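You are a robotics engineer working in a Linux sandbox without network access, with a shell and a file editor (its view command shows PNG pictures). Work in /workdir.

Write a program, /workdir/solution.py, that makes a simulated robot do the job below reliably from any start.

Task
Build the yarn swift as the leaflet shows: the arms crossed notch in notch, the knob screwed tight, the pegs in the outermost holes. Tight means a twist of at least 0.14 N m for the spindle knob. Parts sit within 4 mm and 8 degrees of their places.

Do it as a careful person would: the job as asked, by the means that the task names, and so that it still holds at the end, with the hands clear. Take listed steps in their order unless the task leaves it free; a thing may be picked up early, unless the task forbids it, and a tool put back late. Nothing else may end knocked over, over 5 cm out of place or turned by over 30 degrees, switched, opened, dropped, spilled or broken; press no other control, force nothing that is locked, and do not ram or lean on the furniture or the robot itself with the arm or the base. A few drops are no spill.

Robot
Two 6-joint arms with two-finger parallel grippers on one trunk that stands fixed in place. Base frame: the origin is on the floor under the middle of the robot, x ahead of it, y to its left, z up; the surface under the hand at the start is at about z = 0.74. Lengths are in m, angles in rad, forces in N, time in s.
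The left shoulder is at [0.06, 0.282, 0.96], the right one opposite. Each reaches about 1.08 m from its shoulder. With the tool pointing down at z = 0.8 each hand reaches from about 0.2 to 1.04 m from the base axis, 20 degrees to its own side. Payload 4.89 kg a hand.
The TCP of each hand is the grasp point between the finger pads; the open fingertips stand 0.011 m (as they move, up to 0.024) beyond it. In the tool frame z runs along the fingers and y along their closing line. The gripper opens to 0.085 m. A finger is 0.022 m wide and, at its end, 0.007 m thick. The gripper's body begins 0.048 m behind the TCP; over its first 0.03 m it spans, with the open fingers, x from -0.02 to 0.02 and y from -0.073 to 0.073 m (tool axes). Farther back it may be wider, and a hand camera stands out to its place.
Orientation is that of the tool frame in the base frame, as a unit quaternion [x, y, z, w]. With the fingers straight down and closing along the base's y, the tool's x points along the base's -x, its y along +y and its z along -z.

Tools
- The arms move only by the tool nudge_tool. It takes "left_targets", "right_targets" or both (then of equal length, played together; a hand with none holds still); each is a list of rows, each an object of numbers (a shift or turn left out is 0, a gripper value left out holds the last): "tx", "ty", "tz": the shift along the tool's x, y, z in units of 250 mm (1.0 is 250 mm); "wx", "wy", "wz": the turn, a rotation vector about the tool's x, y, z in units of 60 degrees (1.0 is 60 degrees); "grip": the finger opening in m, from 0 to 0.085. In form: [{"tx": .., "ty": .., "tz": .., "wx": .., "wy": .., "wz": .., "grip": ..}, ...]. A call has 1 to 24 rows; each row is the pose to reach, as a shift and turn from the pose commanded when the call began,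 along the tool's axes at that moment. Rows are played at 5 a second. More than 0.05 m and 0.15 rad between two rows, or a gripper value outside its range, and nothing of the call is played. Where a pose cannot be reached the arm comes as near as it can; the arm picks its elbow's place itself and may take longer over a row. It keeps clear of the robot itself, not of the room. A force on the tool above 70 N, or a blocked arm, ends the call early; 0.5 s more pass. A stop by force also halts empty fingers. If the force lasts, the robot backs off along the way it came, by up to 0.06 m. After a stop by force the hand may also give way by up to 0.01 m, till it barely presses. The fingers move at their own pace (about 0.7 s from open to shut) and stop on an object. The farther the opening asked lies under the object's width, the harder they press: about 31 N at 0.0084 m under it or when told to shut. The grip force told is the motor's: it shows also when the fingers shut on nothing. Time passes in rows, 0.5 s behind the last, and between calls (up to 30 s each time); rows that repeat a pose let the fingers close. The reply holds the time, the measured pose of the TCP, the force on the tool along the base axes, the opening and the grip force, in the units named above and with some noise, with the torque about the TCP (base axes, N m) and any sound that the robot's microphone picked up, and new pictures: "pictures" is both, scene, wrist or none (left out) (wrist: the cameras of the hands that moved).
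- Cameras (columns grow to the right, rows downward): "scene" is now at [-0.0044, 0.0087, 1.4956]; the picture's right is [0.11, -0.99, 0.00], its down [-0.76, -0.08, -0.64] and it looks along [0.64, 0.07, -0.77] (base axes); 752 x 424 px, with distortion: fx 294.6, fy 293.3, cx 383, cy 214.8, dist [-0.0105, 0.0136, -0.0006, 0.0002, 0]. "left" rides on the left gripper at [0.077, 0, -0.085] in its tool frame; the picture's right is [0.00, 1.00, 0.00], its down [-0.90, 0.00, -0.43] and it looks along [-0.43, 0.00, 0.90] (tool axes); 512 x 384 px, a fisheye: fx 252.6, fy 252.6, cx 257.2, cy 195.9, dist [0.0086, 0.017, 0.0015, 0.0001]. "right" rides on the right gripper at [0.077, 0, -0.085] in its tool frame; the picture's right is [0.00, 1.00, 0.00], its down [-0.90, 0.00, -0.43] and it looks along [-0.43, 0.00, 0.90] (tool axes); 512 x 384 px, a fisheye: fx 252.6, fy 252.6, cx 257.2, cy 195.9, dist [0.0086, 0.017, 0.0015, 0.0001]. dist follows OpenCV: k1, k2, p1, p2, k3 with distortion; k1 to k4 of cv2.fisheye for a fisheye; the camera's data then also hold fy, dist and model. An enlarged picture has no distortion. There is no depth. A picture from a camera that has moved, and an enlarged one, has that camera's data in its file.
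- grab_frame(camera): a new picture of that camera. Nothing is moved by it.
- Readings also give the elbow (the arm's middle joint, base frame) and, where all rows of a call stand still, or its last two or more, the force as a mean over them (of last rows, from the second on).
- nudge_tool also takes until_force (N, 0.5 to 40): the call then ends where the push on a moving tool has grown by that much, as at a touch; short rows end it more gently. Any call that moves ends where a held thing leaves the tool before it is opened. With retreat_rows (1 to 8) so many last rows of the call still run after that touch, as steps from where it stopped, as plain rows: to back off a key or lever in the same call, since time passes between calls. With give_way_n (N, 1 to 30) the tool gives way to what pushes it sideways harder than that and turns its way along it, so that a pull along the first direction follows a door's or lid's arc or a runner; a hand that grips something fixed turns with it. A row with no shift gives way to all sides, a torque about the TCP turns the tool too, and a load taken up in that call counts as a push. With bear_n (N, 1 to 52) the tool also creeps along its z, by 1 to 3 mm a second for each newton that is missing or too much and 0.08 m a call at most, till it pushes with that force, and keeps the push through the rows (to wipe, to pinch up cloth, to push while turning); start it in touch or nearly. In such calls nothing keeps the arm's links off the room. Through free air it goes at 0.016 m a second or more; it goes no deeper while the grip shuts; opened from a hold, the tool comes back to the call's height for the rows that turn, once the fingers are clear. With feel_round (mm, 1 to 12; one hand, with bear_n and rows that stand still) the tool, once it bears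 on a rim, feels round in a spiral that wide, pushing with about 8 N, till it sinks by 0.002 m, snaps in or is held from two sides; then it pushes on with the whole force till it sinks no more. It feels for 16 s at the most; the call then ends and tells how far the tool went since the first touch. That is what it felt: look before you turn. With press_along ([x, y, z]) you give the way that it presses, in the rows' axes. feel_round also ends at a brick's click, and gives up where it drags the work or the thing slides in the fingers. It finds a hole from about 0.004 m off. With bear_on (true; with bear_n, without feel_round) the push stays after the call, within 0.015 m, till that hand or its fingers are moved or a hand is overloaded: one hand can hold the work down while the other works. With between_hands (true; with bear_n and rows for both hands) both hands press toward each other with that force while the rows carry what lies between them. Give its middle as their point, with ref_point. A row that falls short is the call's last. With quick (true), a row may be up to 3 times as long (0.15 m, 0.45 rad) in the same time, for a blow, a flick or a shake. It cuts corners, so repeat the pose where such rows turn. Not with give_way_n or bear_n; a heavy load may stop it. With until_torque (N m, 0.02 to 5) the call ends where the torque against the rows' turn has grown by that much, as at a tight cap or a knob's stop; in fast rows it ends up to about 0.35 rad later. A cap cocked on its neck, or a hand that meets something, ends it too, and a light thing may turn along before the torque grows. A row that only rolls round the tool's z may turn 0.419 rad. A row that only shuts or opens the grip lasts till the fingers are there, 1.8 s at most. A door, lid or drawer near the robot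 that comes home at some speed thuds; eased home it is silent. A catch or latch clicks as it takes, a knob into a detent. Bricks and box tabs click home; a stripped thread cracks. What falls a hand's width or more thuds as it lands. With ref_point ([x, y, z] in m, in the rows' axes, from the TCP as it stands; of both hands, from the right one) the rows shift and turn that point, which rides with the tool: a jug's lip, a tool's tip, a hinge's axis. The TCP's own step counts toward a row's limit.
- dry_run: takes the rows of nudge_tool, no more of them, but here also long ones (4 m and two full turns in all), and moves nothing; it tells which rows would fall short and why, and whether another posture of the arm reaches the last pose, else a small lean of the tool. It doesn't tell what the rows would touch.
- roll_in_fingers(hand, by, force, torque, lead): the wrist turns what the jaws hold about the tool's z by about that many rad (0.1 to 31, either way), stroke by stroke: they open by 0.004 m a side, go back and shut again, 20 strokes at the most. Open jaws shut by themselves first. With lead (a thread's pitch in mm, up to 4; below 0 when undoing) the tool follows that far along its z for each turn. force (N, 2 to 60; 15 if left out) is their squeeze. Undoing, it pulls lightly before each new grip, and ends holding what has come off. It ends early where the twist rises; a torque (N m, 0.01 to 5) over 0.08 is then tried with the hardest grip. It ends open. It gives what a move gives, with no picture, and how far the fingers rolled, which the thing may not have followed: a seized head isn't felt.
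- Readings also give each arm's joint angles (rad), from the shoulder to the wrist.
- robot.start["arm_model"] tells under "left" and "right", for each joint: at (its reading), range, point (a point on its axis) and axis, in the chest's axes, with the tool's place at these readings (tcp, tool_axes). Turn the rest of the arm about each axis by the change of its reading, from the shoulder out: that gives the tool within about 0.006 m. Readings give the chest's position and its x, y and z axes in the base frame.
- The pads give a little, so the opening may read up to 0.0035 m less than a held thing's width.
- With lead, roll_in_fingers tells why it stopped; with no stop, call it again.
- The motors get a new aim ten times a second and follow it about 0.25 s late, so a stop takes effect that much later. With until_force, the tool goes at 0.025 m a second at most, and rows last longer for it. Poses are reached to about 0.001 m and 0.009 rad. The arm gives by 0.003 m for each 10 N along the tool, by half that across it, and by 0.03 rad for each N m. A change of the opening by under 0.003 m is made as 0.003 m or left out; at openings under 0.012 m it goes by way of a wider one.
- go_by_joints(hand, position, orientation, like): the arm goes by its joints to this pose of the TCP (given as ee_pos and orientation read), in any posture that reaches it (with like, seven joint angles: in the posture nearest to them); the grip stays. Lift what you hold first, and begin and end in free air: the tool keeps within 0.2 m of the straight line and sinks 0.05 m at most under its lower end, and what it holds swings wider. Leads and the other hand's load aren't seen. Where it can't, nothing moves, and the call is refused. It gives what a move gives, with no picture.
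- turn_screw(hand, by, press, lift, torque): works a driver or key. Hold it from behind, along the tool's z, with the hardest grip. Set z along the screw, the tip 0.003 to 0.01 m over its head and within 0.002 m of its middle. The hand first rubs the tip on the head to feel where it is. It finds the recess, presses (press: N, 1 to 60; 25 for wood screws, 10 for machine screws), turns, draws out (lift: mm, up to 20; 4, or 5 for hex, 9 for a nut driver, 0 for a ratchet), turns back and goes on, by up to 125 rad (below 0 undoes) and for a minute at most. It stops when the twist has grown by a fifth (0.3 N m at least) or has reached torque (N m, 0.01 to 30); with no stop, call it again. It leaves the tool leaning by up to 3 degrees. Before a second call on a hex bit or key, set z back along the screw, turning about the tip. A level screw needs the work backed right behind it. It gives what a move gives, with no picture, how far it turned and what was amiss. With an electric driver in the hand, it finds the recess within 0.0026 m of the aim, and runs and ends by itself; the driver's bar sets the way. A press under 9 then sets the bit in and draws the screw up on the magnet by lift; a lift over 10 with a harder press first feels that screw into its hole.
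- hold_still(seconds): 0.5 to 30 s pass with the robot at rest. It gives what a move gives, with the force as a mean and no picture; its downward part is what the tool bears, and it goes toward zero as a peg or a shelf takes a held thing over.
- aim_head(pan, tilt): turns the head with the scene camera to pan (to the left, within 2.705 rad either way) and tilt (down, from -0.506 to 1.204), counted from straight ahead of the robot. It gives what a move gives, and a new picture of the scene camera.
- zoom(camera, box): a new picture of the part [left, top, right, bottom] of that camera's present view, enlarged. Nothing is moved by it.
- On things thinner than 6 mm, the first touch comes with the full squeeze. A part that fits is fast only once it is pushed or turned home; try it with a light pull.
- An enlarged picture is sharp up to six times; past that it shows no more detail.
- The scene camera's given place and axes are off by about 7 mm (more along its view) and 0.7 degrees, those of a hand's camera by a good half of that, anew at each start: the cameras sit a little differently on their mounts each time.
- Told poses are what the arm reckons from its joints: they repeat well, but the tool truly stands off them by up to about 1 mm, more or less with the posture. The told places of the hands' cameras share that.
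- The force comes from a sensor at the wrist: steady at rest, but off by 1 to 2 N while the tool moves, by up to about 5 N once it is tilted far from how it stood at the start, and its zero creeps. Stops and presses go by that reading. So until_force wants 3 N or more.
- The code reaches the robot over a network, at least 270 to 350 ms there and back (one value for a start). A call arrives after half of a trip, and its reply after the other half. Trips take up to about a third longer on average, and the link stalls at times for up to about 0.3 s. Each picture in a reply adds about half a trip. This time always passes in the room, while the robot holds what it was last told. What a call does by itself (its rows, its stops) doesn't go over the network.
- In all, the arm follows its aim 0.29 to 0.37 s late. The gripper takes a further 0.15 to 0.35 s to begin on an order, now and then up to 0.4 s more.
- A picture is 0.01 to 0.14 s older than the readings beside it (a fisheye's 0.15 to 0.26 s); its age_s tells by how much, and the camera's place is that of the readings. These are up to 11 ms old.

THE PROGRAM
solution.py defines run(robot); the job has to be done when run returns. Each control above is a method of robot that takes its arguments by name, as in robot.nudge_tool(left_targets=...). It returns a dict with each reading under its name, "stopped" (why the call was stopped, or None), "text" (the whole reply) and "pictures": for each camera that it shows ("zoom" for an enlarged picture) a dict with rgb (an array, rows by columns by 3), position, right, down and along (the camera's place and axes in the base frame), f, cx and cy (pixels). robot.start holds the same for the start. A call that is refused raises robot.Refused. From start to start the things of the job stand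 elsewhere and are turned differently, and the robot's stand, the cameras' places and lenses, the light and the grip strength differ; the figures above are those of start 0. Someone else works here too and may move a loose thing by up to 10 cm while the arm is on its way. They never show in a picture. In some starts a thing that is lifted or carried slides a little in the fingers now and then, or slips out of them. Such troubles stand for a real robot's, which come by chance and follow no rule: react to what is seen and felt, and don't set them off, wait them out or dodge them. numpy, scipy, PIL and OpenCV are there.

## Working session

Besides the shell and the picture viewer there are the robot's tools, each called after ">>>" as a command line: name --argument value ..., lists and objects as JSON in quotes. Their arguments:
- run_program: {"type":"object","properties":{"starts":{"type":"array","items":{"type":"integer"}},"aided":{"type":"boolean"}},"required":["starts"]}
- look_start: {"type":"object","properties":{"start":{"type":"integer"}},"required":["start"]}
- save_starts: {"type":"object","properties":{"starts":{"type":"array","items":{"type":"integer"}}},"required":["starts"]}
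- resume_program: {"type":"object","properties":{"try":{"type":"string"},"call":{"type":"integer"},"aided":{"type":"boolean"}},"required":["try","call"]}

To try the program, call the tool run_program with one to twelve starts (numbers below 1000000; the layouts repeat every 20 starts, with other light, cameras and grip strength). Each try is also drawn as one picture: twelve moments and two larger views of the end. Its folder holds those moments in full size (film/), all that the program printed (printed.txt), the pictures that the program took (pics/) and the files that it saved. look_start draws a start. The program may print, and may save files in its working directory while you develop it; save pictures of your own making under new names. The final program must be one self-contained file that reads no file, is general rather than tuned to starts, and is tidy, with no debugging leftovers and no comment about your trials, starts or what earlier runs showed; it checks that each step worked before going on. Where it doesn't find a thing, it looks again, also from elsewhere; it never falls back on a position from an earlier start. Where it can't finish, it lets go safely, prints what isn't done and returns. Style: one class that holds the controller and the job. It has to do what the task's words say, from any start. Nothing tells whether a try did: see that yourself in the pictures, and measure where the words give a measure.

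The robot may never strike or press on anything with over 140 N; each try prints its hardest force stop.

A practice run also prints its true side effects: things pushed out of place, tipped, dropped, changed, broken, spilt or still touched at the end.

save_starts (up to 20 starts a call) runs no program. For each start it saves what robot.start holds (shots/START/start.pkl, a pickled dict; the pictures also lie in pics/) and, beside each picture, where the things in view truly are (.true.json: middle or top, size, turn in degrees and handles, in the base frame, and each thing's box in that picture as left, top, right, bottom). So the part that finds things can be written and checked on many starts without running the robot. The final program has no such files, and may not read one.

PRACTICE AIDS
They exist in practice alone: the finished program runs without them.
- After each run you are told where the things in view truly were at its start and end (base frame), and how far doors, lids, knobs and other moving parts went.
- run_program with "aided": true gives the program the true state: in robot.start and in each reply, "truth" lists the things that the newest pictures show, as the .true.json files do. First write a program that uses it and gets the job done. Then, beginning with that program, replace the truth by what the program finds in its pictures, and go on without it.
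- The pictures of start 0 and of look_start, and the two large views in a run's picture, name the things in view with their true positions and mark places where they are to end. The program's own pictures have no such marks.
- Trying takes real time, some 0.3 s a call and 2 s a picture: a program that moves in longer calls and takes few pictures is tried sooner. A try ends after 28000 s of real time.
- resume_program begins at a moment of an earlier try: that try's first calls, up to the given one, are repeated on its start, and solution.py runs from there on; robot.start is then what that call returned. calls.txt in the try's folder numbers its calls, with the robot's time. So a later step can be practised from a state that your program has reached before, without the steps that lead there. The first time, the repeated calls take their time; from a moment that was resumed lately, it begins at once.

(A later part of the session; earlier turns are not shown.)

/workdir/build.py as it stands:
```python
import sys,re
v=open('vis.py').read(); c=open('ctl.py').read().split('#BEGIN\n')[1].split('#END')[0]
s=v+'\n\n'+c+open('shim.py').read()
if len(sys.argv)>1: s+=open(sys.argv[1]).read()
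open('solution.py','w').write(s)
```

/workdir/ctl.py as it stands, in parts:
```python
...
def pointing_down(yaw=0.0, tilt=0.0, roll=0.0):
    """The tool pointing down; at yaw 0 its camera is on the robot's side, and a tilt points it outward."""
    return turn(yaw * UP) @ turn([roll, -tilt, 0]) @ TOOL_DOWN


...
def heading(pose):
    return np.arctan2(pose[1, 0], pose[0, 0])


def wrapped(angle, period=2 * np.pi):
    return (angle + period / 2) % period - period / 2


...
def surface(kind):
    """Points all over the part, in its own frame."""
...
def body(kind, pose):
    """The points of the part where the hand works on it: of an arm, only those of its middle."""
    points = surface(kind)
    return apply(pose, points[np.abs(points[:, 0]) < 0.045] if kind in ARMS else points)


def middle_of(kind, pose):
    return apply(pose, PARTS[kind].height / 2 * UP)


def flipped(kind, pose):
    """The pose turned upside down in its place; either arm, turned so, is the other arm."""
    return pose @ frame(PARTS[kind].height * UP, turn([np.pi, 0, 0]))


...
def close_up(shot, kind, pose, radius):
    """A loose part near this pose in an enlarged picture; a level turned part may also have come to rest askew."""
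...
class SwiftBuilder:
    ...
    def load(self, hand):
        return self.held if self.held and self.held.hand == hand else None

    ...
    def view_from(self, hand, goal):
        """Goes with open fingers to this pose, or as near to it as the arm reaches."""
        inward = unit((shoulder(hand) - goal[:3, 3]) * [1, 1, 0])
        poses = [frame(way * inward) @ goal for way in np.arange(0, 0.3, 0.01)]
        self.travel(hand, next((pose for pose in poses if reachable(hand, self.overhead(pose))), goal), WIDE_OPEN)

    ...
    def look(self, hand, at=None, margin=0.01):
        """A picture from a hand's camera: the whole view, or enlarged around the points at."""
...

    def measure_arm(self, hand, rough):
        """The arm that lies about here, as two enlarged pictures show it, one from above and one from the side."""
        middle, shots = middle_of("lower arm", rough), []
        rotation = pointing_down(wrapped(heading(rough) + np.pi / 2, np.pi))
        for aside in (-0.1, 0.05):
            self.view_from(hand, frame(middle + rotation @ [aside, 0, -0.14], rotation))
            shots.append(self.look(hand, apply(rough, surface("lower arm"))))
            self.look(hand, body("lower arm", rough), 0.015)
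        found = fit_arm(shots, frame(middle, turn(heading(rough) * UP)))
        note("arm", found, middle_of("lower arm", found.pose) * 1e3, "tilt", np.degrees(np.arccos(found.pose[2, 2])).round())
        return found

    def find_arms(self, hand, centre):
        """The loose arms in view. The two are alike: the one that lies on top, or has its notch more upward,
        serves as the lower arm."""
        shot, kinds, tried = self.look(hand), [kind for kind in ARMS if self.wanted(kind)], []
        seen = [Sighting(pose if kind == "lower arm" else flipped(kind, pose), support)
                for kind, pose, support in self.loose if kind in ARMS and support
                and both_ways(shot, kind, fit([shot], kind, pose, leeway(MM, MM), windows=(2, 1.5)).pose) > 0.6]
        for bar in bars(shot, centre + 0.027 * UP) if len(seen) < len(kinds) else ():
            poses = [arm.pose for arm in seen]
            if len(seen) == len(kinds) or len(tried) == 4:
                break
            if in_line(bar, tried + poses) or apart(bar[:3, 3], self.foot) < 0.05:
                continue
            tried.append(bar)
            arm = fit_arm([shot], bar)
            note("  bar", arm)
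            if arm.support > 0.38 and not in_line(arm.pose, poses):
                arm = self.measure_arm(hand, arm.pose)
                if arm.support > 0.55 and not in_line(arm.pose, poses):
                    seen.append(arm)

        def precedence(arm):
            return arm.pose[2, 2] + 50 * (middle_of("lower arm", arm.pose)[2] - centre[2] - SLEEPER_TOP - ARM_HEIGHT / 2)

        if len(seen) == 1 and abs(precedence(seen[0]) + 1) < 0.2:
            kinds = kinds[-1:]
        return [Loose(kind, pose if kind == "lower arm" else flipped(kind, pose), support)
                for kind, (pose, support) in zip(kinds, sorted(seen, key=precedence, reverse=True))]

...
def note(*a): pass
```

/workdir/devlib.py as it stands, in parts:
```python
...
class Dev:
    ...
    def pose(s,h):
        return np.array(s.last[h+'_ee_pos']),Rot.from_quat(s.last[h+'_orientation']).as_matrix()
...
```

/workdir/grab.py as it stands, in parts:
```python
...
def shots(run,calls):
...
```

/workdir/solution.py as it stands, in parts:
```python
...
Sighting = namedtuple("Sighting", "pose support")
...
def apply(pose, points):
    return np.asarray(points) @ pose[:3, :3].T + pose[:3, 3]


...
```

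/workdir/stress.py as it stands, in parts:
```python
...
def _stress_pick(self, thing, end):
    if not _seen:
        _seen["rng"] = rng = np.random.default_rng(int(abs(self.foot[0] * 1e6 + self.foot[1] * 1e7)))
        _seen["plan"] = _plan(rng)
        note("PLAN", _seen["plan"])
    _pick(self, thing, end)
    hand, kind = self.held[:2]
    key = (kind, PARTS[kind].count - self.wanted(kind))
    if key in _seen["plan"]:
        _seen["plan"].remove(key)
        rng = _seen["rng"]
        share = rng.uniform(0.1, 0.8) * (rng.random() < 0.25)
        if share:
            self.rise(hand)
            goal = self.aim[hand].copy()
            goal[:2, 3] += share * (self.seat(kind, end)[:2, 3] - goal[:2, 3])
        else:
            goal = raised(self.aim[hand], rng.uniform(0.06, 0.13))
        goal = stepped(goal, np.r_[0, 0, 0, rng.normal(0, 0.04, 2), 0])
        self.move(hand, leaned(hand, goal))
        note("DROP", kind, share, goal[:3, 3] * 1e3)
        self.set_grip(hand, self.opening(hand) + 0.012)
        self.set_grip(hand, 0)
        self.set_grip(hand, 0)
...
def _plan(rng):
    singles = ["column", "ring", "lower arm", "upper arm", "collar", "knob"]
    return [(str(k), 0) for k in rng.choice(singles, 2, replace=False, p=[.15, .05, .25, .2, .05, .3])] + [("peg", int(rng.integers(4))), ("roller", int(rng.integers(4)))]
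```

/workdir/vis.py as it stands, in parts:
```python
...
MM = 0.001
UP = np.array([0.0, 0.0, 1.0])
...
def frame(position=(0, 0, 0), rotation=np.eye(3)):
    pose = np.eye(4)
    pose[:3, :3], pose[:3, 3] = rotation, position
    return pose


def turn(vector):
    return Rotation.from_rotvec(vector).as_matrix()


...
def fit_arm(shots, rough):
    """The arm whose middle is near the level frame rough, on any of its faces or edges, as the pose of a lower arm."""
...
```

```bash
cd /workdir && cat > t23.py <<'E'
import re,grab,rp,vis
from ctl import *
for run in ('018_start6','018_start12','018_start14','018_start19'):
    txt=open('runs/%s/printed.txt'%run).read(); log=rp.load('runs/'+run)
    for m in re.finditer(r'#(\d+) arm <.* h (\S+) s (\S+)> \[([^\]]*)\] tilt (\S+)',txt):
        last=int(m[1]); z=[i for i in range(last-8,last+1) if log[i][0]=='zoom'][-4:]
        S=grab.shots(run,set(z)); mid=np.array(m[4].split(),float)*MM
        tr=[(x['centre'],x['yaw'],x.get('tilt')) for x in S[z[0]][1] or [] if x['name']=='swift arm' and np.linalg.norm(x['centre']-mid)<0.02]
        keep=[]
        vis.best_of=lambda f:(keep.extend(f),max(f,key=lambda s:s.support))[1]
        fit_arm([S[z[0]][0],S[z[2]][0]],frame(mid,turn(np.radians(float(m[2]))*UP)))
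        keep.sort(key=lambda s:-s.support); b=keep[0]
        other=next(s for s in keep if s.pose[:3,2]@b.pose[:3,2]<0.95)
        print(run,last,(mid*1e3).round(),'tilt',m[5],'%.2f'%b.support,'rival %.2f at %.0f deg'%(other.support,np.degrees(np.arccos(np.clip(other.pose[:3,2]@b.pose[:3,2],-1,1)))),tr)
E
time python3 t23.py
```

```text
018_start6 59 [462. -57. 763.] tilt 0.0 0.90 rival 0.84 at 180 deg [([0.462, -0.057, 0.762], -91.0, 0)]
018_start6 65 [512. -59. 763.] tilt 180.0 0.94 rival 0.81 at 180 deg [([0.512, -0.058, 0.762], -91.0, 180)]
018_start6 127 [474. -56. 762.] tilt 1.0 0.94 rival 0.88 at 180 deg [([0.473, -0.055, 0.762], -92.0, 0)]
018_start6 150 [450. -55. 762.] tilt 1.0 0.92 rival 0.85 at 180 deg [([0.45, -0.054, 0.762], -92.0, 0)]
018_start6 172 [484. -66. 763.] tilt 180.0 0.93 rival 0.79 at 179 deg [([0.484, -0.065, 0.762], -94.0, 180)]
018_start6 178 [518. -60. 762.] tilt 176.0 0.85 rival 0.74 at 176 deg [([0.518, -0.058, 0.762], -92.0, 180)]
018_start6 201 [461. -65. 763.] tilt 180.0 0.95 rival 0.80 at 179 deg [([0.461, -0.064, 0.762], -95.0, 180)]
018_start6 265 [483. -59. 762.] tilt 1.0 0.92 rival 0.87 at 180 deg [([0.483, -0.058, 0.762], -95.0, 0)]
018_start12 62 [416. -10. 762.] tilt 0.0 0.91 rival 0.80 at 180 deg [([0.417, -0.01, 0.762], -92.0, 0)]
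018_start12 68 [466. -11. 762.] tilt 180.0 0.88 rival 0.80 at 179 deg [([0.467, -0.012, 0.762], -92.0, 180)]
018_start12 130 [366. -15. 749.] tilt 1.0 0.91 rival 0.80 at 180 deg [([0.367, -0.015, 0.749], -96.0, 0)]
018_start12 136 [472. -11. 762.] tilt 180.0 0.85 rival 0.77 at 180 deg [([0.473, -0.011, 0.762], -87.0, 180)]
018_start12 158 [443. -26. 762.] tilt 180.0 0.88 rival 0.77 at 176 deg [([0.444, -0.026, 0.762], -86.0, 180)]
018_start12 183 [513.  -8. 749.] tilt 180.0 0.84 rival 0.73 at 180 deg [([0.514, -0.008, 0.749], -93.0, 180)]
018_start12 273 [510. -10. 749.] tilt 178.0 0.90 rival 0.82 at 179 deg [([0.512, -0.01, 0.749], -92.0, 180)]
018_start12 299 [511.  -6. 749.] tilt 180.0 0.86 rival 0.76 at 180 deg [([0.512, -0.007, 0.749], -93.0, 180)]
018_start14 58 [410.  88. 762.] tilt 0.0 0.85 rival 0.81 at 179 deg [([0.41, 0.088, 0.762], -90.0, 0)]
018_start14 64 [460.  88. 762.] tilt 180.0 0.88 rival 0.77 at 179 deg [([0.46, 0.088, 0.762], -90.0, 180)]
018_start14 124 [425.  91. 773.] tilt 18.0 0.84 rival 0.79 at 180 deg [([0.426, 0.091, 0.773], -107.0, 18)]
018_start14 130 [460.  88. 762.] tilt 178.0 0.66 rival 0.58 at 180 deg [([0.461, 0.088, 0.762], -90.0, 180)]
018_start14 154 [404. 113. 767.] tilt 17.0 0.87 rival 0.40 at 176 deg [([0.404, 0.112, 0.767], -132.0, 17)]
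018_start14 197 [462.  86. 766.] tilt 90.0 0.62 rival 0.43 at 180 deg [([0.463, 0.086, 0.766], -104.0, 90)]
018_start19 60 [451. -66. 762.] tilt 0.0 0.88 rival 0.87 at 179 deg []
018_start19 66 [501. -66. 762.] tilt 180.0 0.91 rival 0.80 at 179 deg []
018_start19 126 [452. -55. 726.] tilt 93.0 0.19 rival 0.19 at 89 deg []
018_start19 139 [447. -70. 739.] tilt 175.0 0.17 rival 0.17 at 165 deg []
018_start19 150 [ 604. -326.  764.] tilt 107.0 0.34 rival 0.33 at 165 deg []
018_start19 156 [ 508. -233.  763.] tilt 86.0 0.30 rival 0.29 at 179 deg []
real	2m37.641s
user	5m6.382s
sys	0m0.284s
```

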